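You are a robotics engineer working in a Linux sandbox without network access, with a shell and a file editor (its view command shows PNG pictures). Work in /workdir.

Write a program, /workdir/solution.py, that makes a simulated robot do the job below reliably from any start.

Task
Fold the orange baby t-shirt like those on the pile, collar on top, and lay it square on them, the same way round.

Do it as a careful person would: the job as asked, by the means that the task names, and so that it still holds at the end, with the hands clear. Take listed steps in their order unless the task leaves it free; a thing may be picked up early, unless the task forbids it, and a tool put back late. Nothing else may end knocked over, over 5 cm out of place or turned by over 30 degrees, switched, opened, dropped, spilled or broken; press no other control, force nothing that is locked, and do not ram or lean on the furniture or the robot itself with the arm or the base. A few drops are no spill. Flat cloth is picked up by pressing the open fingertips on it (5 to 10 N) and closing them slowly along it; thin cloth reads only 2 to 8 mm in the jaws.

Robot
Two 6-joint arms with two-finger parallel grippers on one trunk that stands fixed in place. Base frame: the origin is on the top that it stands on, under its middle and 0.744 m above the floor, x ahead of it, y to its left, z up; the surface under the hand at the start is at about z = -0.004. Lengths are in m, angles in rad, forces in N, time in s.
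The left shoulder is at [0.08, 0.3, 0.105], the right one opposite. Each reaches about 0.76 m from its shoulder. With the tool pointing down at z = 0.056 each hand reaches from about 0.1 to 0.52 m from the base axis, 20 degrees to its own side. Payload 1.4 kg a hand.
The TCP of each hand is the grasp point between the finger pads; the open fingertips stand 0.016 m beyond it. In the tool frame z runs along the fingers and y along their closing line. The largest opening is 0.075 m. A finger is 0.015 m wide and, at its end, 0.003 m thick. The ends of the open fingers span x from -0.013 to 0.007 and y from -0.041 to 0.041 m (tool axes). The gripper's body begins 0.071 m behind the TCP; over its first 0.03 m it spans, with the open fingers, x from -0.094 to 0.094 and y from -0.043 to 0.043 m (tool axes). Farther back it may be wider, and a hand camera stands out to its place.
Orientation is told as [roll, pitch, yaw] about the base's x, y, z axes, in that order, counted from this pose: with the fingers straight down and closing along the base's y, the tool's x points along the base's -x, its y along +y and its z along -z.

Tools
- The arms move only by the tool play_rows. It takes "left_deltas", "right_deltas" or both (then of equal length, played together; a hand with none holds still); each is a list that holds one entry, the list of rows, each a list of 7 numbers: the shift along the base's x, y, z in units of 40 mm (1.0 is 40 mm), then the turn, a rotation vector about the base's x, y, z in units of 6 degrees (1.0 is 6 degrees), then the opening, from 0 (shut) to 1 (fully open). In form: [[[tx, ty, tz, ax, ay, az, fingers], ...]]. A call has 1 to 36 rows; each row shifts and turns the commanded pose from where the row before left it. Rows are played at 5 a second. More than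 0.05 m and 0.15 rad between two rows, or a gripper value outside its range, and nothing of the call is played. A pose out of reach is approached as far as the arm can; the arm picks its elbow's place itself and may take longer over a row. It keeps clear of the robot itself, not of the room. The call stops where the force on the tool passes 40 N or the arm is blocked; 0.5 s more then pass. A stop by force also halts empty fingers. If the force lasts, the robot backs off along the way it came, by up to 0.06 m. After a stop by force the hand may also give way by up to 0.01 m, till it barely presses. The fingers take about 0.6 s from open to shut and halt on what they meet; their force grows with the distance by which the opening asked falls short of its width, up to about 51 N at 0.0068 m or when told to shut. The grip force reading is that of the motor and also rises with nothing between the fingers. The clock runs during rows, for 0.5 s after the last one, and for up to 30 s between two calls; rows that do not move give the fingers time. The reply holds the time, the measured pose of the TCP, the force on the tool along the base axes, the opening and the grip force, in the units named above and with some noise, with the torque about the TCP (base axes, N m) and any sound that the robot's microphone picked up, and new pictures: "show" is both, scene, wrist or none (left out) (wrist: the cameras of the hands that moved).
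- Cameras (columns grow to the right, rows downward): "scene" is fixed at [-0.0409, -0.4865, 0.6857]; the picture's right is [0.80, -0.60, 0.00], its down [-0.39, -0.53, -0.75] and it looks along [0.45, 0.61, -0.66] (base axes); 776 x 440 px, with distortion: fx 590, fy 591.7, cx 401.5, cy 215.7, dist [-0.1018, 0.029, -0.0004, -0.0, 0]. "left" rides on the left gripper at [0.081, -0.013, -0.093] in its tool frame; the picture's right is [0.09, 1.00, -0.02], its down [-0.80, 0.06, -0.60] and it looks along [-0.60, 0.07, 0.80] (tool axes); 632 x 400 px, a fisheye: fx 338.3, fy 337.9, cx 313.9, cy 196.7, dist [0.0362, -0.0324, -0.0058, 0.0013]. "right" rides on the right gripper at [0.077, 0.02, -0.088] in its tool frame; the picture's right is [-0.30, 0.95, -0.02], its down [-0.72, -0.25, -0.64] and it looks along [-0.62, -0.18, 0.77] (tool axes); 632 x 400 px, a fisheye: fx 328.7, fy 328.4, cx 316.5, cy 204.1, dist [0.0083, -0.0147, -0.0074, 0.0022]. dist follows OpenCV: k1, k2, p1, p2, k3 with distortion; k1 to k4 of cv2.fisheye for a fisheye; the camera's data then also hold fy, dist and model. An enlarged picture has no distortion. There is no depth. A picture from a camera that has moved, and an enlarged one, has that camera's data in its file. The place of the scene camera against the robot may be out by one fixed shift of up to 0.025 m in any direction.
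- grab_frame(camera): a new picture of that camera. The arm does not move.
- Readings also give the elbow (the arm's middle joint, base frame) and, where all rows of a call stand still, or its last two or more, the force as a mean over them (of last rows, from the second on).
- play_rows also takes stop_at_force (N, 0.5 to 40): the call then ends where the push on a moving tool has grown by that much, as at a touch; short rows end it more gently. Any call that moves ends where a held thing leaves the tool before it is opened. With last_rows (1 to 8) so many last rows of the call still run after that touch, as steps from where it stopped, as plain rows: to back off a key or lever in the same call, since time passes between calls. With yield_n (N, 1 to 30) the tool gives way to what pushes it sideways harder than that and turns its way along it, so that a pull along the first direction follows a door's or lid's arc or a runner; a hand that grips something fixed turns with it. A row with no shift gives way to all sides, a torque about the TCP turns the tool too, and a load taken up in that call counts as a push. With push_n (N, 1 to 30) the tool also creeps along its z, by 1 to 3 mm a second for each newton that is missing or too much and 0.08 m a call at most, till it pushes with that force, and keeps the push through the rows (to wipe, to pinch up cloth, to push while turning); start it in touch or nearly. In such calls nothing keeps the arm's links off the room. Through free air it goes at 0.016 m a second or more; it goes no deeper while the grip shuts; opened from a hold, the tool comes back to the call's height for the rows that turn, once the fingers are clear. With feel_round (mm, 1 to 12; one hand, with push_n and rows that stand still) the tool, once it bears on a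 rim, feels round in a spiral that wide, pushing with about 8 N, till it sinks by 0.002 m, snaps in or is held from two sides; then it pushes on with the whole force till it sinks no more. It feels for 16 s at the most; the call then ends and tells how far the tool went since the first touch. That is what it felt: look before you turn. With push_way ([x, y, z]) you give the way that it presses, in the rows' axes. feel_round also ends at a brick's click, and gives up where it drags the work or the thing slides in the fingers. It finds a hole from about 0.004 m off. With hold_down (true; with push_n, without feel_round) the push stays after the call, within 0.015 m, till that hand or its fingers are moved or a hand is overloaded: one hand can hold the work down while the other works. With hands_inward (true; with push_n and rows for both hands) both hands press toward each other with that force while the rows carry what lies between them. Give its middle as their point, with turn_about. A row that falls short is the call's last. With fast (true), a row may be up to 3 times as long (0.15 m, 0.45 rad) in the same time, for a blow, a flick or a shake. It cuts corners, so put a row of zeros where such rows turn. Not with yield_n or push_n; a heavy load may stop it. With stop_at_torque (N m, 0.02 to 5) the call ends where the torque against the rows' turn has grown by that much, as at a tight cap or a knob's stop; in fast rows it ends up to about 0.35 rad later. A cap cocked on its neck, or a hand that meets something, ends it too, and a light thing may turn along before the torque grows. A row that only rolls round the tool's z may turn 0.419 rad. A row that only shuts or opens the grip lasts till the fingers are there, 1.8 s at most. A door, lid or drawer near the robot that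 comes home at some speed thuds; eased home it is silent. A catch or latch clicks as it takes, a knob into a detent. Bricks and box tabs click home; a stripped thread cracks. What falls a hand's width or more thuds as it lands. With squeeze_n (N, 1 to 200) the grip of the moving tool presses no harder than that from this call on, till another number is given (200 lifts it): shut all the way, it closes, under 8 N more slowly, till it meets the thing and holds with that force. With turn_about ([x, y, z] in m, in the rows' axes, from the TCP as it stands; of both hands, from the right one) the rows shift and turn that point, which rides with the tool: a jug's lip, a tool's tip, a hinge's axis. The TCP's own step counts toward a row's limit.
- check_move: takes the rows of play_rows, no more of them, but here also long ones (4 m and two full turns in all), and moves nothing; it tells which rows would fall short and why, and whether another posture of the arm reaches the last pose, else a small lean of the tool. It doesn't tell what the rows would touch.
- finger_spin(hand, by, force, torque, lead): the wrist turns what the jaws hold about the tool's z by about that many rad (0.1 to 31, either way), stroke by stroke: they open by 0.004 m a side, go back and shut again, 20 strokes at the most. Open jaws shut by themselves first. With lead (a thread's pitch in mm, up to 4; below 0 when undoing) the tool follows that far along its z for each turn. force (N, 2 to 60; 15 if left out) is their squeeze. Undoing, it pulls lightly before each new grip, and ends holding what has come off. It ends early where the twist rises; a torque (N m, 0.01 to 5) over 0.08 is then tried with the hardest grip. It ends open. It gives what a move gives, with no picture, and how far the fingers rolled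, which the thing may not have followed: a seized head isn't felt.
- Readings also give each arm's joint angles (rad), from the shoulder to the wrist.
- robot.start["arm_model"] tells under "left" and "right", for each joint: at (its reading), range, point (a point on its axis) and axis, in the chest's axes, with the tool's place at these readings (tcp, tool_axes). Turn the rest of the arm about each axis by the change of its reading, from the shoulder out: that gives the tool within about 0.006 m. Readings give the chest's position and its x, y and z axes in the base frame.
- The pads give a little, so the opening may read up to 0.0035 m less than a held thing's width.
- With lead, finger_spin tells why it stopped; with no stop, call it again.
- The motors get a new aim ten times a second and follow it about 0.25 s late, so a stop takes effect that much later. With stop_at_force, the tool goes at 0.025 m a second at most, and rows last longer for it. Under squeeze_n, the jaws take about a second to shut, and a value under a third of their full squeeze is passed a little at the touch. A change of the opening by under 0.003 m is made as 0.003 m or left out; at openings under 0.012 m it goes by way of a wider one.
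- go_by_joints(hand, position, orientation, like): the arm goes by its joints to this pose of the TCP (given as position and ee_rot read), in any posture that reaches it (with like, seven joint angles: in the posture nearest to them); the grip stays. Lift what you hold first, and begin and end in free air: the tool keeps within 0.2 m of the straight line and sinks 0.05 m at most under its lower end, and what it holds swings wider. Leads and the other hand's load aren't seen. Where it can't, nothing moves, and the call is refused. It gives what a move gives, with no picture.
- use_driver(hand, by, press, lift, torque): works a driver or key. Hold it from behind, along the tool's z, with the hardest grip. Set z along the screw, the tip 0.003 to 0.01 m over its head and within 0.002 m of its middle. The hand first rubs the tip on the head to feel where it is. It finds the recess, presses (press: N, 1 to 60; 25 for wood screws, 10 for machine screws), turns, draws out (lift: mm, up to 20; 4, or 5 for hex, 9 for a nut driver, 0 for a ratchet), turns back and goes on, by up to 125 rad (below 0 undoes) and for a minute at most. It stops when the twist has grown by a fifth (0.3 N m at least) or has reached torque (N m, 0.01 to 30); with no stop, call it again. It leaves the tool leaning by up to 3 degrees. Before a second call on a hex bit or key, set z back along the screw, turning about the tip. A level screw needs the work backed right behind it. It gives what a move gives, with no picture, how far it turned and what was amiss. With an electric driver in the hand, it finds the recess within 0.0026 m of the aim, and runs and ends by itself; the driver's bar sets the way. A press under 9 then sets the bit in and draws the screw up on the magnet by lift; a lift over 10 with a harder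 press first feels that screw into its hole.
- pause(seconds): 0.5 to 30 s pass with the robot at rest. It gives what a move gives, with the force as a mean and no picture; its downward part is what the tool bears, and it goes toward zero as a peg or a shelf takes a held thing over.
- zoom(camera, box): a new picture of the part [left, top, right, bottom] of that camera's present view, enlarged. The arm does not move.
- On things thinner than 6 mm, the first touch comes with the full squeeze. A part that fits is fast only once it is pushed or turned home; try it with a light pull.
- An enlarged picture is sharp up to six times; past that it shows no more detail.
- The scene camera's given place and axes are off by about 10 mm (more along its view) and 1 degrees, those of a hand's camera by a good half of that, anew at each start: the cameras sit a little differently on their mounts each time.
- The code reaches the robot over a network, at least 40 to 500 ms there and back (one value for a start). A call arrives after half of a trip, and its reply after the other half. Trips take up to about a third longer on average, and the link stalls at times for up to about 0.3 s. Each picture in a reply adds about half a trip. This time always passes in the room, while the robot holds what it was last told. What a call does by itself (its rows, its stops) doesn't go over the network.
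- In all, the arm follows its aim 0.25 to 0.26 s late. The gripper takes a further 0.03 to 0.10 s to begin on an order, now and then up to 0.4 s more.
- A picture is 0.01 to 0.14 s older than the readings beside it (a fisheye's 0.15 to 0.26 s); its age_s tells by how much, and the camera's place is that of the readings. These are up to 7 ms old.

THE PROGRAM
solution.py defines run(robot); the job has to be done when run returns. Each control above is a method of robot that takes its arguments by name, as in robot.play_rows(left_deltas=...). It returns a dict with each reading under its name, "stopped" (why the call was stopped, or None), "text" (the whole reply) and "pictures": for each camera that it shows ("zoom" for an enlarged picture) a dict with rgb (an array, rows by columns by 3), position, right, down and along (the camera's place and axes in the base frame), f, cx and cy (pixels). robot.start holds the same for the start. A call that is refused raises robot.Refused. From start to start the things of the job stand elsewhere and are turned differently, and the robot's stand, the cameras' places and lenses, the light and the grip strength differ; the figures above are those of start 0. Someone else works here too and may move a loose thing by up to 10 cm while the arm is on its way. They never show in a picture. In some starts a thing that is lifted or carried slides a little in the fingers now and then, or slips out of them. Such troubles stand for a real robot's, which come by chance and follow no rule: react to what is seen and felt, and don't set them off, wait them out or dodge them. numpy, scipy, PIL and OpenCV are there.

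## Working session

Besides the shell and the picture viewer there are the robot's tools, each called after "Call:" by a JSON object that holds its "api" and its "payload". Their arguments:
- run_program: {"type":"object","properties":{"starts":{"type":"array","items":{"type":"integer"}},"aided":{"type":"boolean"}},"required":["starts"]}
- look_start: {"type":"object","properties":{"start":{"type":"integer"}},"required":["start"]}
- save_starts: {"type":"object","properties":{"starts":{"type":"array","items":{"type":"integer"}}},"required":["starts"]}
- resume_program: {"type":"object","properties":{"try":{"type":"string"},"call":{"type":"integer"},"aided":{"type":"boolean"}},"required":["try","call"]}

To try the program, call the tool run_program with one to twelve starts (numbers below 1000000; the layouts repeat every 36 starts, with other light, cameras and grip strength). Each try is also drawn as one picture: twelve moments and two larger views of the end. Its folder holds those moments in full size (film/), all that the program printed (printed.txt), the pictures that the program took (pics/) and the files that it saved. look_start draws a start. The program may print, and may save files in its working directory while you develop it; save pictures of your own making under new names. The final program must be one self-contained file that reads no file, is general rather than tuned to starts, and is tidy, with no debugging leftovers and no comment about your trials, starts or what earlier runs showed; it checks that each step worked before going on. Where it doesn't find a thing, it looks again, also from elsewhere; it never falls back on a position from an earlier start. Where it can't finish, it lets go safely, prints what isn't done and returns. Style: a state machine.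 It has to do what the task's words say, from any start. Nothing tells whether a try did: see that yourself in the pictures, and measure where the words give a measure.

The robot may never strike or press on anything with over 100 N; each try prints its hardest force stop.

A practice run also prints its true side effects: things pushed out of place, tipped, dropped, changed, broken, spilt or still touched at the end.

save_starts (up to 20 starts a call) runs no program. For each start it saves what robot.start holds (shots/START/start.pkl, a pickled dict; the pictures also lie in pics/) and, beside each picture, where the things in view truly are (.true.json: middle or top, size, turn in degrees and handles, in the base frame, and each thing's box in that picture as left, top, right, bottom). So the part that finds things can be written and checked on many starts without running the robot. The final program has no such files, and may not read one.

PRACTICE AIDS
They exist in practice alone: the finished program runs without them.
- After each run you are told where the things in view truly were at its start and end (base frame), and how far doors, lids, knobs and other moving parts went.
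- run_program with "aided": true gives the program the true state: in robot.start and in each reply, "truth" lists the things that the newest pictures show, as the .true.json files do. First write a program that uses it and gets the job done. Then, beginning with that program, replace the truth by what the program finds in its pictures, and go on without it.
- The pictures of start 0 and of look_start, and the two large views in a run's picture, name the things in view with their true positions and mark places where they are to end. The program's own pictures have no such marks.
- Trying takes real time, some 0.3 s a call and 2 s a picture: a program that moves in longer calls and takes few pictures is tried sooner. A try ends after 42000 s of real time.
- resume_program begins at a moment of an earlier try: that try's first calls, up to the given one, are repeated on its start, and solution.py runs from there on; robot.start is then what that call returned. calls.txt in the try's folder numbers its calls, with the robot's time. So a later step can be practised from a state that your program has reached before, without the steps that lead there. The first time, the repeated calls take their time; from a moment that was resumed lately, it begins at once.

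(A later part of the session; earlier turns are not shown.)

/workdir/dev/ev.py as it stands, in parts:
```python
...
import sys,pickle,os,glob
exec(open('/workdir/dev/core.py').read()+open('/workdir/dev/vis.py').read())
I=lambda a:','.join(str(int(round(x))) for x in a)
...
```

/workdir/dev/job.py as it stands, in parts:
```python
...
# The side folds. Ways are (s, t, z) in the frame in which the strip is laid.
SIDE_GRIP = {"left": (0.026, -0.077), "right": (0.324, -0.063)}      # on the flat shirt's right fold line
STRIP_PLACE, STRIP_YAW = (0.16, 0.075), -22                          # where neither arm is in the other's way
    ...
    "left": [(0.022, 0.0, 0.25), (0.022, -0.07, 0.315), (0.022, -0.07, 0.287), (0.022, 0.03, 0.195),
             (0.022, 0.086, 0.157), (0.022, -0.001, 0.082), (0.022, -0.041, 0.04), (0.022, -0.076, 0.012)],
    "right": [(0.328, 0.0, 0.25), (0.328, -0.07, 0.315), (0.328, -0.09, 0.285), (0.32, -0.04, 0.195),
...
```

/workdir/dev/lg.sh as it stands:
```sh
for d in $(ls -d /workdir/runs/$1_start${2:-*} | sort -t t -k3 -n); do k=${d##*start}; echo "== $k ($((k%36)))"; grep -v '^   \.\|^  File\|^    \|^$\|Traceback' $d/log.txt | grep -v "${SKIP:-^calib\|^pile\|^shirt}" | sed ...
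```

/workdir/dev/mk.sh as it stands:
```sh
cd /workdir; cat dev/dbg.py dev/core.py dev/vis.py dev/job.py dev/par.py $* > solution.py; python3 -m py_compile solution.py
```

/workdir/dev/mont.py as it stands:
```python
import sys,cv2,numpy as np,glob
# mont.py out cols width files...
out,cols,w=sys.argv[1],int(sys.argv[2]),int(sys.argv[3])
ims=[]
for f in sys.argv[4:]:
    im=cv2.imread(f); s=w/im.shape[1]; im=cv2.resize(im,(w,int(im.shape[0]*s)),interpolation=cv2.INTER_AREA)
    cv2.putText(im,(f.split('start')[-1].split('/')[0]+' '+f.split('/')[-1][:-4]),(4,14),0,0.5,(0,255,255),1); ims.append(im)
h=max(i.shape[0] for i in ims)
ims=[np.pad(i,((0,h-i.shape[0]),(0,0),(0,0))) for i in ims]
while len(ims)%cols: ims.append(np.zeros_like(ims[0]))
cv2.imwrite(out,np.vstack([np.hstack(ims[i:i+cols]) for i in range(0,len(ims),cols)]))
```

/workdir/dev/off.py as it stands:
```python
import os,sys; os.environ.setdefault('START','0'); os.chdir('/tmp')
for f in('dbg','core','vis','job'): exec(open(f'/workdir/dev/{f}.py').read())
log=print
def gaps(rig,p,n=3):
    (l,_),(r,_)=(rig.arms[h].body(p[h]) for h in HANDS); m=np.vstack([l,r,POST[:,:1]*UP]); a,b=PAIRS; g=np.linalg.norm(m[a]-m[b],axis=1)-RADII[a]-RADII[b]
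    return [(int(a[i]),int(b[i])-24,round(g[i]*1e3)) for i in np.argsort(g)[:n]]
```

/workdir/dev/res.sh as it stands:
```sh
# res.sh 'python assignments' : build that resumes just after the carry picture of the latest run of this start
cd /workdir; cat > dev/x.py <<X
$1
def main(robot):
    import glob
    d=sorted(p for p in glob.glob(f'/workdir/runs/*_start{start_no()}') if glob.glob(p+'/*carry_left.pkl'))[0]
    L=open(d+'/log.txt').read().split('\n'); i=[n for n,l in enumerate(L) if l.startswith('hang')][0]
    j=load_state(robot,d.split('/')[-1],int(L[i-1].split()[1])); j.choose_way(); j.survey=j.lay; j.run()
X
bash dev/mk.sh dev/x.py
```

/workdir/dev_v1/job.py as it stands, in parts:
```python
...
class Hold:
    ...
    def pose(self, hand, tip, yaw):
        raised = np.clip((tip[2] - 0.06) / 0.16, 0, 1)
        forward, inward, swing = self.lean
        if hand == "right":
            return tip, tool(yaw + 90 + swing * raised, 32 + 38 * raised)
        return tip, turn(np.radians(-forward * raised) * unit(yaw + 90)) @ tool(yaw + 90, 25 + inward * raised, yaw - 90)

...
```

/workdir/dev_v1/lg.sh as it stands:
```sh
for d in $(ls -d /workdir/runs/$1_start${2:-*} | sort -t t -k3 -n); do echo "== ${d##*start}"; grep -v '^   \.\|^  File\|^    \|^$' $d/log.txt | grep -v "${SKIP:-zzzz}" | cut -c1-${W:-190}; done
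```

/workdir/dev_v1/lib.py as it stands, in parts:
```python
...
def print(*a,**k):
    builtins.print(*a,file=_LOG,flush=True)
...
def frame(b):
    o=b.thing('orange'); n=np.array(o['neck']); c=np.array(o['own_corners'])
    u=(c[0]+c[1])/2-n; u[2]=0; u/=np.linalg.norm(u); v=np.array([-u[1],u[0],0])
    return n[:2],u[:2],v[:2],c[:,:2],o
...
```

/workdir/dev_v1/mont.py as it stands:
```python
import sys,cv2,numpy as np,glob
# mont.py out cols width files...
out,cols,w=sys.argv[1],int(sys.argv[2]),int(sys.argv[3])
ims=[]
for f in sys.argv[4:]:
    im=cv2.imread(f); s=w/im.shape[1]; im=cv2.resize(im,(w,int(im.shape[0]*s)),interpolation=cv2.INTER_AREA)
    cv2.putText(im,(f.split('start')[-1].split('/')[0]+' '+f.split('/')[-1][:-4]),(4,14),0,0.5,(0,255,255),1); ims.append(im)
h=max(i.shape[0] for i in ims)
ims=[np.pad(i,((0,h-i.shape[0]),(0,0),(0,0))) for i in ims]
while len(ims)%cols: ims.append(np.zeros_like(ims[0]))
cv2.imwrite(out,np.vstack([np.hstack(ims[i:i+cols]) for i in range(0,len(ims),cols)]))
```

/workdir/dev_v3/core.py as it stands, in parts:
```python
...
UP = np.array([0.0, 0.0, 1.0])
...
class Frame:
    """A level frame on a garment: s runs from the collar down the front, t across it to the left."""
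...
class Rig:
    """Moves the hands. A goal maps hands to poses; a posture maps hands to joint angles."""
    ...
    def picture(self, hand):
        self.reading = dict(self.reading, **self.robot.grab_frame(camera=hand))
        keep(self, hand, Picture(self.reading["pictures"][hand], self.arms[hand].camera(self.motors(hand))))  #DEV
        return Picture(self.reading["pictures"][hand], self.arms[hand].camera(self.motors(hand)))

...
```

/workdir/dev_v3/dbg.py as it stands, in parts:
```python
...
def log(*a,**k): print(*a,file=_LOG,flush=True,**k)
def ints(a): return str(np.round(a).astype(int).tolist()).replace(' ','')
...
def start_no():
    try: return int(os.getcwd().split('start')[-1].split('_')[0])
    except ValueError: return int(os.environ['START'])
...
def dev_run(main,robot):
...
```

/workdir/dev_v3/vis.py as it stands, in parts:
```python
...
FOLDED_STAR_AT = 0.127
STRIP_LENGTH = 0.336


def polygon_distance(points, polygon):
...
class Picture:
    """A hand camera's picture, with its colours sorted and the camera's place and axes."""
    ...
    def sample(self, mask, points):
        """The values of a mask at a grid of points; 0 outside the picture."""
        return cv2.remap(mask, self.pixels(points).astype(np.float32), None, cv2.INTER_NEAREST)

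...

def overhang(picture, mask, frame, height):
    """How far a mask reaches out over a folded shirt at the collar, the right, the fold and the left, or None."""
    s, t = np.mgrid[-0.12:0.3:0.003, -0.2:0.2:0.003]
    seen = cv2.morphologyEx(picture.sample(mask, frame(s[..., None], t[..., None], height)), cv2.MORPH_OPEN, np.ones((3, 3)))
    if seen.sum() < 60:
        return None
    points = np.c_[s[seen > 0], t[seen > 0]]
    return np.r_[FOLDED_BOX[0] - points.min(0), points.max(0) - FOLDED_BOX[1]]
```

View /workdir/dev/m.png

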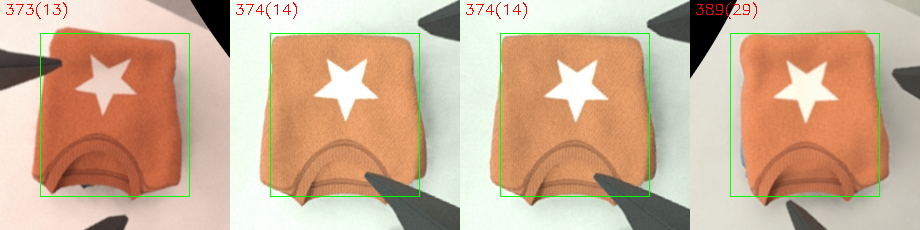

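```bash
cd /workdir && sed -i '/UPRIGHT/d' dev/job.py && sed -i 's/"left": (0.026, -0.077)/"left": (0.026, -0.075)/; s/(0.022, 0.086, 0.157)/(0.022, 0.083, 0.157)/' dev/job.py && cp dev/{core,vis,job,dbg}.py dev_v3/ && cat > dev/par.py <<'E'
def fake(state,attr,ds,dt,dyaw=0):
    f=getattr(Job,state)
    @functools.wraps(f)
    def g(self):
        out=f(self)
        if self.visits[state]==1:
            F=getattr(self,attr); setattr(self,attr,Frame(F(ds,dt),F.yaw+dyaw)); log('FAKE',attr,ds,dt,dyaw)
            if attr=='pile': self.rig.pile=self.pile
        return out
    setattr(Job,state,g)
def miss(n):
    f=Rig.pinch; c=[0]
    def g(self,hand,pose,force,*a,**k):
        c[0]+=1
        if c[0] in n: log('FAKE miss'); return f(self,hand,pose._replace(tip=pose.tip+.035*UP),.1,*a,**k)
        return f(self,hand,pose,force,*a,**k)
    Rig.pinch=g
_V={"fake('find_pile','pile',.07,0)":(433,),"fake('find_pile','pile',-.05,.06,12)":(438,),"fake('find_pile','pile',0,-.06)":(460,),"fake('check_strip','strip',.06,0)":(434,),"fake('survey','shirt',.03,-.07)":(435,),"miss((2,4))":(447,)}
for _v,_ks in _V.items():
    if start_no() in _ks: exec(_v); log(_v)
main=run
def run(robot): dev_run(main,robot)
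E
bash dev/mk.sh
```

```text
(no output)
```

Call:
{"api": "run_program", "payload": {"starts": [433,438,460,434,435,447,445,446,448,443,451,439], "aided": true}}

```text
start 433: the program ran to its end; ended at 232 s after 195 calls; force stops 0; side effects: none; picture: runs/053_start433/film.png
truly, at the start (base frame, m): orange baby t-shirt middle [0.322, 0.052, -0.004], its own corners (two of the hem, then the upper outer ends) [[0.476, -0.114, -0.004], [0.526, 0.15, -0.002], [0.275, 0.274, -0.004], [0.197, -0.137, -0.003]], the middle of its top edge [0.164, 0.082, -0.005], 100% lying open; folded blue baby t-shirt middle [0.359, 0.402, 0.044], turned 67.0 degrees; folded yellow baby t-shirt middle [0.355, 0.406, 0.024], turned 68.0 degrees; folded green baby t-shirt middle [0.362, 0.408, 0.004], turned 66.0 degrees
truly, at the end (base frame, m): orange baby t-shirt middle [0.398, -0.035, 0.012], its own corners (two of the hem, then the upper outer ends) [[0.332, -0.044, -0.002], [0.349, 0.032, -0.003], [0.377, -0.084, 0.008], [0.371, 0.003, 0.01]], the middle of its top edge [0.327, 0.017, -0.005], 25% lying open; folded blue baby t-shirt middle [0.359, 0.402, 0.044], turned 67.0 degrees; folded yellow baby t-shirt middle [0.355, 0.406, 0.024], turned 68.0 degrees; folded green baby t-shirt middle [0.362, 0.408, 0.004], turned 66.0 degrees
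The step 'find_pile' does not work.
Not done: the shirt's sides are folded, but it is not on the pile.

start 438: the program ran to its end; ended at 153 s after 93 calls; force stops 0; side effects: none; picture: runs/053_start438/film.png
truly, at the start (base frame, m): orange baby t-shirt middle [0.347, 0.028, -0.004], its own corners (two of the hem, then the upper outer ends) [[0.513, -0.125, -0.004], [0.542, 0.142, -0.002], [0.282, 0.245, -0.003], [0.237, -0.17, -0.003]], the middle of its top edge [0.187, 0.045, -0.005], 100% lying open; folded blue baby t-shirt middle [0.393, 0.396, 0.044], turned 78.0 degrees; folded yellow baby t-shirt middle [0.389, 0.401, 0.024], turned 79.0 degrees; folded green baby t-shirt middle [0.396, 0.406, 0.004], turned 76.0 degrees
truly, at the end (base frame, m): orange baby t-shirt middle [0.4, 0.393, 0.068], its own corners (two of the hem, then the upper outer ends) [[0.324, 0.377, 0.068], [0.319, 0.43, 0.062], [0.397, 0.344, 0.063], [0.37, 0.416, 0.067]], the middle of its top edge [0.312, 0.411, 0.061], 26% lying open; folded blue baby t-shirt middle [0.393, 0.396, 0.044], turned 78.0 degrees; folded yellow baby t-shirt middle [0.389, 0.401, 0.024], turned 79.0 degrees; folded green baby t-shirt middle [0.396, 0.406, 0.004], turned 76.0 degrees
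The shirt is folded and lies on the pile.

start 460: the program ran to its end; ended at 181 s after 100 calls; force stops 0; side effects: none; picture: runs/053_start460/film.png
truly, at the start (base frame, m): orange baby t-shirt middle [0.268, -0.005, -0.001], its own corners (two of the hem, then the upper outer ends) [[0.475, -0.096, -0.001], [0.417, 0.166, 0.001], [0.137, 0.18, 0.0], [0.228, -0.228, 0.0]], the middle of its top edge [0.111, -0.04, -0.001], 100% lying open; folded blue baby t-shirt middle [0.404, 0.412, 0.047], turned 125.0 degrees; folded yellow baby t-shirt middle [0.405, 0.409, 0.027], turned 126.0 degrees; folded green baby t-shirt middle [0.406, 0.417, 0.007], turned 123.0 degrees
truly, at the end (base frame, m): orange baby t-shirt middle [0.41, 0.426, 0.07], its own corners (two of the hem, then the upper outer ends) [[0.361, 0.36, 0.07], [0.326, 0.403, 0.067], [0.436, 0.383, 0.067], [0.35, 0.431, 0.072]], the middle of its top edge [0.333, 0.376, 0.066], 27% lying open; folded blue baby t-shirt middle [0.404, 0.412, 0.047], turned 125.0 degrees; folded yellow baby t-shirt middle [0.405, 0.409, 0.027], turned 126.0 degrees; folded green baby t-shirt middle [0.406, 0.417, 0.007], turned 123.0 degrees
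The shirt is folded and lies on the pile.

start 434: the program ran to its end; ended at 175 s after 94 calls; force stops 0; side effects: none; picture: runs/053_start434/film.png
truly, at the start (base frame, m): orange baby t-shirt middle [0.316, 0.09, -0.007], its own corners (two of the hem, then the upper outer ends) [[0.502, -0.04, -0.007], [0.494, 0.23, -0.005], [0.223, 0.297, -0.006], [0.234, -0.121, -0.006]], the middle of its top edge [0.155, 0.086, -0.007], 100% lying open; folded blue baby t-shirt middle [0.418, 0.556, 0.041], turned 107.0 degrees; folded yellow baby t-shirt middle [0.416, 0.545, 0.021], turned 108.0 degrees; folded green baby t-shirt middle [0.419, 0.553, 0.001], turned 105.0 degrees
truly, at the end (base frame, m): orange baby t-shirt middle [0.43, 0.55, 0.066], its own corners (two of the hem, then the upper outer ends) [[0.358, 0.48, 0.06], [0.328, 0.555, 0.064], [0.464, 0.535, 0.06], [0.388, 0.572, 0.065]], the middle of its top edge [0.353, 0.521, 0.061], 26% lying open
The shirt is folded and lies on the pile.

start 435: the program ran to its end; ended at 250 s after 147 calls; force stops 0; side effects: none; picture: runs/053_start435/film.png
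truly, at the start (base frame, m): orange baby t-shirt middle [0.278, 0.133, -0.006], its own corners (two of the hem, then the upper outer ends) [[0.486, 0.045, -0.006], [0.423, 0.306, -0.004], [0.143, 0.315, -0.005], [0.242, -0.091, -0.005]], the middle of its top edge [0.121, 0.095, -0.007], 100% lying open; folded blue baby t-shirt middle [0.287, 0.48, 0.042], turned 79.0 degrees; folded yellow baby t-shirt middle [0.283, 0.485, 0.022], turned 81.0 degrees; folded green baby t-shirt middle [0.29, 0.49, 0.001], turned 78.0 degrees
truly, at the end (base frame, m): orange baby t-shirt middle [0.291, 0.482, 0.064], its own corners (two of the hem, then the upper outer ends) [[0.202, 0.467, 0.062], [0.211, 0.529, 0.062], [0.263, 0.447, 0.065], [0.25, 0.52, 0.065]], the middle of its top edge [0.208, 0.493, 0.062], 27% lying open; folded blue baby t-shirt middle [0.287, 0.48, 0.042], turned 79.0 degrees; folded yellow baby t-shirt middle [0.283, 0.485, 0.022], turned 81.0 degrees; folded green baby t-shirt middle [0.29, 0.49, 0.001], turned 78.0 degrees
Trouble in the step 'pinch_side': the shirt is no longer where it was
The shirt is folded and lies on the pile.

start 447: the program ran to its end; ended at 209 s after 109 calls; force stops 0; side effects: none; picture: runs/053_start447/film.png
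truly, at the start (base frame, m): orange baby t-shirt middle [0.321, 0.013, -0.001], its own corners (two of the hem, then the upper outer ends) [[0.544, -0.024, -0.001], [0.422, 0.216, 0.001], [0.148, 0.16, 0.0], [0.337, -0.213, 0.0]], the middle of its top edge [0.177, -0.059, -0.001], 100% lying open; folded blue baby t-shirt middle [0.257, 0.374, 0.047], turned 61.0 degrees; folded yellow baby t-shirt middle [0.253, 0.373, 0.027], turned 62.0 degrees; folded green baby t-shirt middle [0.261, 0.374, 0.007], turned 59.0 degrees
truly, at the end (base frame, m): orange baby t-shirt middle [0.262, 0.372, 0.071], its own corners (two of the hem, then the upper outer ends) [[0.178, 0.407, 0.073], [0.196, 0.434, 0.07], [0.247, 0.338, 0.067], [0.249, 0.427, 0.083]], the middle of its top edge [0.182, 0.4, 0.077], 27% lying open; folded blue baby t-shirt middle [0.257, 0.374, 0.047], turned 61.0 degrees; folded yellow baby t-shirt middle [0.253, 0.373, 0.027], turned 62.0 degrees; folded green baby t-shirt middle [0.261, 0.374, 0.007], turned 59.0 degrees
The shirt is folded and lies on the pile.

start 445: the program ran to its end; ended at 158 s after 82 calls; force stops 0; side effects: none; picture: runs/053_start445/film.png
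truly, at the start (base frame, m): orange baby t-shirt middle [0.252, 0.06, -0.006], its own corners (two of the hem, then the upper outer ends) [[0.438, -0.069, -0.007], [0.43, 0.2, -0.004], [0.158, 0.266, -0.006], [0.171, -0.152, -0.006]], the middle of its top edge [0.092, 0.055, -0.007], 100% lying open; folded blue baby t-shirt middle [0.355, 0.361, 0.041], turned 111.0 degrees; folded yellow baby t-shirt middle [0.353, 0.354, 0.021], turned 112.0 degrees; folded green baby t-shirt middle [0.356, 0.36, 0.001], turned 109.0 degrees
truly, at the end (base frame, m): orange baby t-shirt middle [0.363, 0.365, 0.065], its own corners (two of the hem, then the upper outer ends) [[0.303, 0.307, 0.062], [0.272, 0.363, 0.061], [0.38, 0.337, 0.06], [0.321, 0.38, 0.064]], the middle of its top edge [0.279, 0.334, 0.058], 28% lying open; folded blue baby t-shirt middle [0.355, 0.361, 0.041], turned 111.0 degrees; folded yellow baby t-shirt middle [0.353, 0.354, 0.021], turned 112.0 degrees; folded green baby t-shirt middle [0.356, 0.36, 0.001], turned 109.0 degrees
The shirt is folded and lies on the pile.

start 446: the program ran to its end; ended at 159 s after 81 calls; force stops 0; side effects: none; picture: runs/053_start446/film.png
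truly, at the start (base frame, m): orange baby t-shirt middle [0.248, 0.08, -0.006], its own corners (two of the hem, then the upper outer ends) [[0.4, -0.088, -0.006], [0.453, 0.176, -0.004], [0.204, 0.302, -0.005], [0.121, -0.108, -0.005]], the middle of its top edge [0.09, 0.112, -0.006], 100% lying open; folded blue baby t-shirt middle [0.266, 0.434, 0.042], turned 81.0 degrees; folded yellow baby t-shirt middle [0.262, 0.432, 0.022], turned 82.0 degrees; folded green baby t-shirt middle [0.269, 0.439, 0.002], turned 80.0 degrees
truly, at the end (base frame, m): orange baby t-shirt middle [0.268, 0.442, 0.065], its own corners (two of the hem, then the upper outer ends) [[0.186, 0.418, 0.063], [0.202, 0.475, 0.062], [0.212, 0.478, 0.063], [0.224, 0.459, 0.064]], the middle of its top edge [0.18, 0.443, 0.057], 30% lying open; folded blue baby t-shirt middle [0.266, 0.434, 0.042], turned 81.0 degrees; folded yellow baby t-shirt middle [0.262, 0.432, 0.022], turned 82.0 degrees; folded green baby t-shirt middle [0.269, 0.439, 0.002], turned 80.0 degrees
The shirt is folded and lies on the pile.

start 448: the program ran to its end; ended at 156 s after 81 calls; force stops 0; side effects: none; picture: runs/053_start448/film.png
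truly, at the start (base frame, m): orange baby t-shirt middle [0.243, 0.023, -0.002], its own corners (two of the hem, then the upper outer ends) [[0.369, -0.165, -0.002], [0.46, 0.088, 0.0], [0.231, 0.249, -0.001], [0.09, -0.144, -0.001]], the middle of its top edge [0.092, 0.077, -0.003], 100% lying open; folded blue baby t-shirt middle [0.258, 0.385, 0.046], turned 50.0 degrees; folded yellow baby t-shirt middle [0.254, 0.383, 0.026], turned 51.0 degrees; folded green baby t-shirt middle [0.262, 0.383, 0.006], turned 48.0 degrees
truly, at the end (base frame, m): orange baby t-shirt middle [0.264, 0.387, 0.069], its own corners (two of the hem, then the upper outer ends) [[0.173, 0.412, 0.076], [0.216, 0.474, 0.067], [0.237, 0.37, 0.064], [0.256, 0.422, 0.067]], the middle of its top edge [0.196, 0.435, 0.071], 28% lying open; folded blue baby t-shirt middle [0.258, 0.385, 0.046], turned 50.0 degrees; folded yellow baby t-shirt middle [0.254, 0.383, 0.026], turned 51.0 degrees; folded green baby t-shirt middle [0.262, 0.383, 0.006], turned 48.0 degrees
The shirt is folded and lies on the pile.

start 443: the program ran to its end; ended at 149 s after 82 calls; force stops 0; side effects: none; picture: runs/053_start443/film.png
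truly, at the start (base frame, m): orange baby t-shirt middle [0.373, 0.111, -0.004], its own corners (two of the hem, then the upper outer ends) [[0.553, -0.027, -0.005], [0.557, 0.242, -0.002], [0.289, 0.322, -0.004], [0.282, -0.096, -0.004]], the middle of its top edge [0.212, 0.114, -0.005], 100% lying open; folded blue baby t-shirt middle [0.328, 0.557, 0.043], turned 51.0 degrees; folded yellow baby t-shirt middle [0.324, 0.555, 0.023], turned 52.0 degrees; folded green baby t-shirt middle [0.332, 0.555, 0.003], turned 49.0 degrees
truly, at the end (base frame, m): orange baby t-shirt middle [0.342, 0.544, 0.067], its own corners (two of the hem, then the upper outer ends) [[0.264, 0.561, 0.061], [0.306, 0.612, 0.06], [0.321, 0.511, 0.064], [0.322, 0.607, 0.074]], the middle of its top edge [0.262, 0.602, 0.055], 29% lying open
The shirt is folded and lies on the pile.

start 451: the program ran to its end; ended at 151 s after 81 calls; force stops 0; side effects: none; picture: runs/053_start451/film.png
truly, at the start (base frame, m): orange baby t-shirt middle [0.302, 0.106, -0.004], its own corners (two of the hem, then the upper outer ends) [[0.496, -0.012, -0.004], [0.471, 0.256, -0.002], [0.196, 0.307, -0.003], [0.234, -0.11, -0.003]], the middle of its top edge [0.142, 0.092, -0.004], 100% lying open; folded blue baby t-shirt middle [0.353, 0.526, 0.044], turned 70.0 degrees; folded yellow baby t-shirt middle [0.35, 0.531, 0.024], turned 72.0 degrees; folded green baby t-shirt middle [0.357, 0.535, 0.004], turned 69.0 degrees
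truly, at the end (base frame, m): orange baby t-shirt middle [0.362, 0.524, 0.068], its own corners (two of the hem, then the upper outer ends) [[0.293, 0.515, 0.063], [0.309, 0.596, 0.059], [0.337, 0.486, 0.067], [0.326, 0.571, 0.066]], the middle of its top edge [0.27, 0.555, 0.055], 28% lying open
The shirt is folded and lies on the pile.

start 439: the program ran to its end; ended at 146 s after 82 calls; force stops 0; side effects: none; picture: runs/053_start439/film.png
truly, at the start (base frame, m): orange baby t-shirt middle [0.278, -0.045, 0.002], its own corners (two of the hem, then the upper outer ends) [[0.464, -0.174, 0.001], [0.456, 0.095, 0.004], [0.184, 0.161, 0.002], [0.197, -0.257, 0.003]], the middle of its top edge [0.117, -0.051, 0.001], 100% lying open; folded blue baby t-shirt middle [0.312, 0.329, 0.049], turned 128.0 degrees; folded yellow baby t-shirt middle [0.313, 0.325, 0.029], turned 129.0 degrees; folded green baby t-shirt middle [0.314, 0.333, 0.009], turned 126.0 degrees
truly, at the end (base frame, m): orange baby t-shirt middle [0.315, 0.331, 0.073], its own corners (two of the hem, then the upper outer ends) [[0.272, 0.27, 0.073], [0.246, 0.304, 0.075], [0.33, 0.306, 0.076], [0.262, 0.318, 0.083]], the middle of its top edge [0.244, 0.277, 0.063], 29% lying open; folded blue baby t-shirt middle [0.312, 0.329, 0.049], turned 128.0 degrees; folded yellow baby t-shirt middle [0.313, 0.325, 0.029], turned 129.0 degrees; folded green baby t-shirt middle [0.314, 0.333, 0.009], turned 126.0 degrees
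The shirt is folded and lies on the pile.
```

```bash
cd /workdir && python3 dev/ev.py 053 6 215; for k in 433 438 460 434 435 447; do SKIP='^calib\|^way\|^seen\|^end\|^shirt\|^fake' W=62 bash dev/lg.sh 053 $k | sed -n '1p;/FAKE/,$p' | sed 's/ \[\[.*//' | head -14 | tr '\n' ';'; echo; done; ls runs/053_start433/*find_pile*.png | wc -l
```

```text
433 -    . 195 231.5 ('l', [3, -4, -7], 2, 44.7) ('r', [6, -1, 0], 1, 15.3)
434(2) 1 0 d 87 146,140,132 w 7.7 seen [-3,14,-4,-18] | hem -80,-55 -86,25 sl 38,-34 -24,24 n -72,-14 c 10,-9 top 38 pe [11,-9,-11,0]
435(3) 1 0 d 87 152,144,134 w 7.2 seen [0,2,-4,-5] | hem -81,-29 -84,34 sl -17,-37 -44,32 n -80,-2 c 4,3 top 33 pe [-14,-1,-3,1]
438(6) 1 0 d 87 154,142,126 w 6.4 seen [3,2,2,-5] | hem -64,-33 -79,18 sl 15,-50 -27,15 n -82,-2 c 7,-1 top 32 pe [-9,-2,-4,1]
439(7) -1 0 d 87 164,149,128 w 7.8 seen [0,-4,-4,-2] | hem -68,-22 -67,21 sl 0,-29 -46,22 n -86,1 c 4,0 top 32 pe [-3,7,-11,0]
443(11) 1 -60 d 87 154,143,127 w 6.4 seen [-3,8,11,-5] | hem -52,-37 -52,29 sl 24,-40 -36,35 n -80,-7 c 19,-1 top 35 pe [7,7,-6,0]
445(13) -1 0 d 87 156,145,130 w 6.7 seen [0,-4,-4,-2] | hem -68,-32 -77,32 sl 15,-31 -25,30 n -81,2 c 9,1 top 31 pe [-1,0,-7,-2]
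446(14) 1 0 d 87 167,153,135 w 6.5 seen [3,8,-1,18] | hem -77,-28 -70,30 sl -60,35 -45,18 n -86,-5 c 1,8 top 37 pe [-17,3,0,1]
447(15) 1 0 d 87 149,137,120 w 6.9 seen [3,5,-4,-8] | hem -85,-9 -82,23 sl 9,-36 -33,42 n -78,-14 c 5,1 top 35 pe [6,5,-7,-2]
448(16) 1 0 d 87 159,153,143 w 6.0 seen [0,2,-1,4] | hem -82,-34 -89,41 sl -6,-25 -25,27 n -80,-2 c 3,5 top 31 pe [-1,-1,-8,0]
451(19) 1 -60 d 87 151,145,137 w 6.6 seen [6,-1,2,-2] | hem -53,-30 -64,52 sl -2,-43 -40,34 n -88,0 c 9,1 top 42 pe [-4,3,-6,2] blue[0,-2,0,1]
460(28) -1 0 d 87 153,144,133 w 7.4 seen [-3,-4,11,1] | hem -65,-18 -69,37 sl 10,-42 -33,47 n -79,11 c 13,8 top 33 pe [-4,15,-7,-1]
== 433 (1);FAKE pile 0.07 0 0;strip [338,150,143,135];hover 388 0.0;shut l 6.5 [-16,4,1] [1,0,0] F 19;hang [66,-4,-130,-5]; chk left hand would fall short: row 5 (row 5: joint 4 at its ;
== 438 (6);FAKE pile -0.05 0.06 12;strip [339,154,142,126];hover 385 0.08;shut l 6.4 [-8,3,1] [1,0,1] F 22;hang False;pile fit blue 2 1.0 dh 0 miss 1.2;pile [-9,-2,-4,1];hang [-6,-4,-4,-5];
== 460 (28);FAKE pile 0 -0.06 0;strip [341,153,144,133];hover 332 0.0;shut l 7.4 [-9,4,1] [-2,0,-2] F 21;hang [-135,-80,-1,58];pile fit blue 2 1.0 dh 0 miss 1.7;pile [-4,15,-7,-1];hang [-9,-7,-1,-11];
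== 434 (2);FAKE strip 0.06 0 0;hover 334 0.22;shut l 1.9 [-24,8,1] [-4,0,-2] F 20;strip [325,146,140,132];hover 353 0.0;shut l 7.7 [-16,5,2] [2,0,1] F 20;hang [-3,-4,-55,-5];
== 435 (3);FAKE shirt 0.03 -0.07 0;again l 1.0 [-31,69] 0;<run_path>.Trouble: the shirt is no longer where it was;no sight right -25 True None; chk right hand would fall short: row 12 (row 12: the arm woul;no sight right 25 False None; chk right hand would fall short: row 11 (row 11: the arm woul;no sight right -50 False None; chk right hand would fall short: row 11 (row 11: the arm woul;again l 0.86 [-3,-1] 0;shut l 3.3 [2,3,1] [0,-1,0] F 8;again r 0.83 [-11,6] 2;shut r 3.0 [1,0,-1] [0,-27,-1] F 11;
== 447 (15);FAKE miss;shut r 0.0 [-4,1,-18] [-4,-42,-5] F 0;again r 0.91 [-2,2] 1;shut r 2.9 [-3,-2,1] [0,-27,0] F 9;pile fit blue 2 0.96 dh -1 miss 0.9;pile [6,5,-7,-2];strip [334,150,137,120];hover 398 0.05;FAKE miss;shut l 0.0 [2,-2,-1] [-9,0,-6] F 0;strip [333,149,137,120];hover 387 0.05;shut l 6.9 [-18,8,3] [2,0,1] F 18;
39
```

View /workdir/dev/m.png

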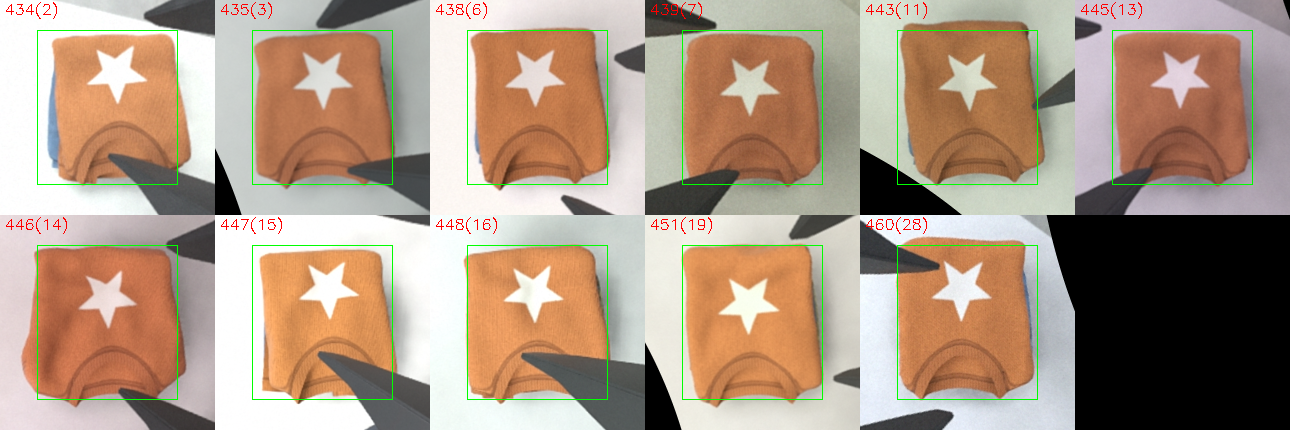

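```bash
cd /workdir; grep '^strip' runs/053_start446/log.txt; grep -c chk runs/053_start433/log.txt; grep chk runs/053_start433/log.txt | head -2 | cut -c1-170; python3 dev/mont.py dev/m.png 4 320 $(ls runs/053_start433/*find_pile*.png | sed -n 4,7p)
```

```text
strip [334,167,153,135] [[343,-20],[329,-2],[87,-31],[80,37],[7,-5]]
9
   chk left hand would fall short: row 5 (row 5: joint 4 at its end (1 is at the shoulder); short by 0.017 m and 1.78 rad; another posture of the arm reaches the last pos
   chk left hand would fall short: row 5 (row 5: joint 4 at its end (1 is at the shoulder); short by 0.016 m and 1.833 rad; another posture of the arm reaches the last po
```

View /workdir/dev/m.png

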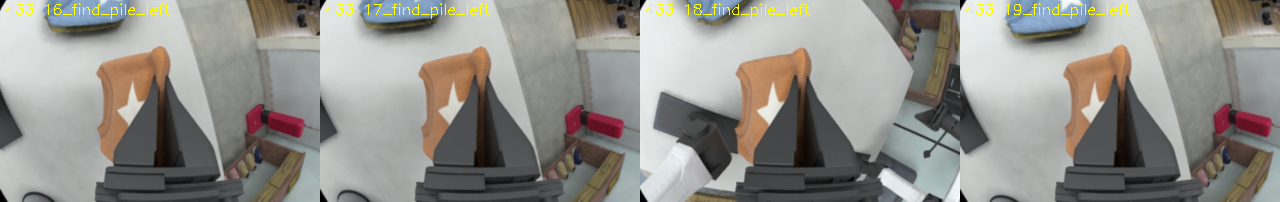

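```bash
cd /workdir && python3 - <<'E'
p='/workdir/dev/vis.py'; s=open(p).read()
s=s[:s.index("def overhang")]+'''def overhang(picture, mask, frame, box, height):
    """How far a mask reaches out over a box: at the collar, the right, the far end and the left. None if unseen."""
    s, t = np.mgrid[-0.12:box[1, 0] + 0.12:0.003, -0.2:0.2:0.003]
    seen = picture.sample(mask, frame(s[..., None], t[..., None], height))
    seen = cv2.morphologyEx(seen, cv2.MORPH_OPEN, np.ones((3, 3))) > 0
    if seen.sum() < 60:
        return None
    points = np.c_[s[seen], t[seen]]
    return np.r_[box[0] - points.min(0), points.max(0) - box[1]]
'''
s=s.replace("STRIP_LENGTH = 0.336\n","STRIP_LENGTH = 0.336\nSTRIP_BOX = np.array([[-0.01, -0.077], [STRIP_LENGTH, 0.077]])\n")
open(p,'w').write(s)
E
cat > /tmp/a.py <<'E'
exec(open('/workdir/dev/off.py').read()); import glob
A=[];K=[]
for d0 in sorted(glob.glob('/workdir/runs/04[4-8]_*')+glob.glob('/workdir/runs/053_*')):
    S=pickle.load(open(d0+'/states.pkl','rb')); j=S[max(S)][0]; F=Frame(j['strip']['origin'],j['strip']['yaw']); d=pickle.load(open(sorted(glob.glob(d0+'/*_pinch_half_left.pkl'))[-1],'rb')); c=Picture(d['pic'],d['pose'])
    A.append(overhang(c,c.orange,F,STRIP_BOX,.008)*1e3); K.append(d0[-12:])
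A=np.array(A); print(np.percentile(A,[0,5,50,95,100],axis=0).round())
for k,a in zip(K,A):
    if abs(a-np.median(A,0)).max()>22: print(k,ints(a))
E
python3 /tmp/a.py
```

```text
[[-16.  -6.  -3. -10.]
 [-10.  -6.  -3. -10.]
 [  0.   5.   9.  -4.]
 [  5.  75. 120. 122.]
 [  8.  87. 120. 122.]]
044_start160 [-4,9,120,122]
045_start221 [5,-3,120,122]
045_start226 [2,3,120,122]
045_start228 [-1,87,120,-1]
045_start237 [2,27,120,122]
045_start247 [-1,-6,120,-1]
046_start266 [5,33,120,-1]
046_start275 [-1,51,120,2]
046_start282 [2,60,120,-4]
046_start284 [-1,3,120,-10]
047_start302 [-1,24,120,122]
047_start304 [5,33,120,122]
047_start311 [5,84,120,122]
047_start336 [-4,66,120,2]
047_start359 [2,45,120,122]
048_start372 [5,36,120,-4]
048_start374 [2,69,120,-4]
048_start376 [2,45,120,122]
048_start378 [-1,36,120,-7]
048_start383 [-1,75,120,-7]
048_start393 [5,-6,108,122]
048_start408 [-7,75,120,122]
048_start412 [2,24,120,-4]
053_start435 [2,33,120,-7]
053_start438 [5,3,120,-7]
053_start443 [5,9,120,-7]
053_start446 [5,63,120,-1]
053_start447 [2,6,120,-10]
053_start448 [-1,6,120,122]
053_start451 [2,12,120,-7]
```

```bash
cd /workdir && ls dev && wc -l dev/core.py dev/vis.py dev/job.py && cat dev/mk.sh dev/final.sh dev/par.py
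```

```text
S.npy
X.pkl
brief.sh
cal0.py
cal1.py
cal2.py
cam.py
col.pkl
core.py
dbg.py
e1.py
e10.py
e11.py
e12.py
e13.py
e14.py
e15.py
e2.py
e3.py
e4.py
e5.py
e6.py
e7.py
e8.py
e9.py
ends.py
ev.py
feas.py
feas2.py
feas3.py
feas4.py
feas5.py
feas6.py
final.sh
fitcol.py
fitcol2.py
fits.py
fits2.py
fits3.py
hg.py
job.py
keys.py
kin.py
kk.sh
layouts.py
lg.sh
lib.py
lib2.py
lib3.py
m.png
m1.png
m2.png
mk.sh
mock.py
mont.py
off.py
par.py
pnp.pkl
pnp.py
pr.sh
probe.py
probe2.py
res.sh
se.py
seg.py
sheet.py
sheet0.png
sheet1.png
sheet2.png
show.sh
sph.py
stiff.py
sv.py
sw.py
t1.py
t2.py
t3.py
t4.py
t5.py
t6.py
tv.py
vis.py
x.py
  451 dev/core.py
  256 dev/vis.py
  339 dev/job.py
 1046 total
cd /workdir; cat dev/dbg.py dev/core.py dev/vis.py dev/job.py dev/par.py $* > solution.py; python3 -m py_compile solution.py
cd /workdir; cat dev/core.py dev/vis.py dev/job.py | grep -v '#DEV' > solution.py; python3 -m py_compile solution.py
def fake(state,attr,ds,dt,dyaw=0):
    f=getattr(Job,state)
    @functools.wraps(f)
    def g(self):
        out=f(self)
        if self.visits[state]==1:
            F=getattr(self,attr); setattr(self,attr,Frame(F(ds,dt),F.yaw+dyaw)); log('FAKE',attr,ds,dt,dyaw)
            if attr=='pile': self.rig.pile=self.pile
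        return out
    setattr(Job,state,g)
def miss(n):
    f=Rig.pinch; c=[0]
    def g(self,hand,pose,force,*a,**k):
        c[0]+=1
        if c[0] in n: log('FAKE miss'); return f(self,hand,pose._replace(tip=pose.tip+.035*UP),.1,*a,**k)
        return f(self,hand,pose,force,*a,**k)
    Rig.pinch=g
_V={"fake('find_pile','pile',.07,0)":(433,),"fake('find_pile','pile',-.05,.06,12)":(438,),"fake('find_pile','pile',0,-.06)":(460,),"fake('check_strip','strip',.06,0)":(434,),"fake('survey','shirt',.03,-.07)":(435,),"miss((2,4))":(447,)}
for _v,_ks in _V.items():
    if start_no() in _ks: exec(_v); log(_v)
main=run
def run(robot): dev_run(main,robot)
```

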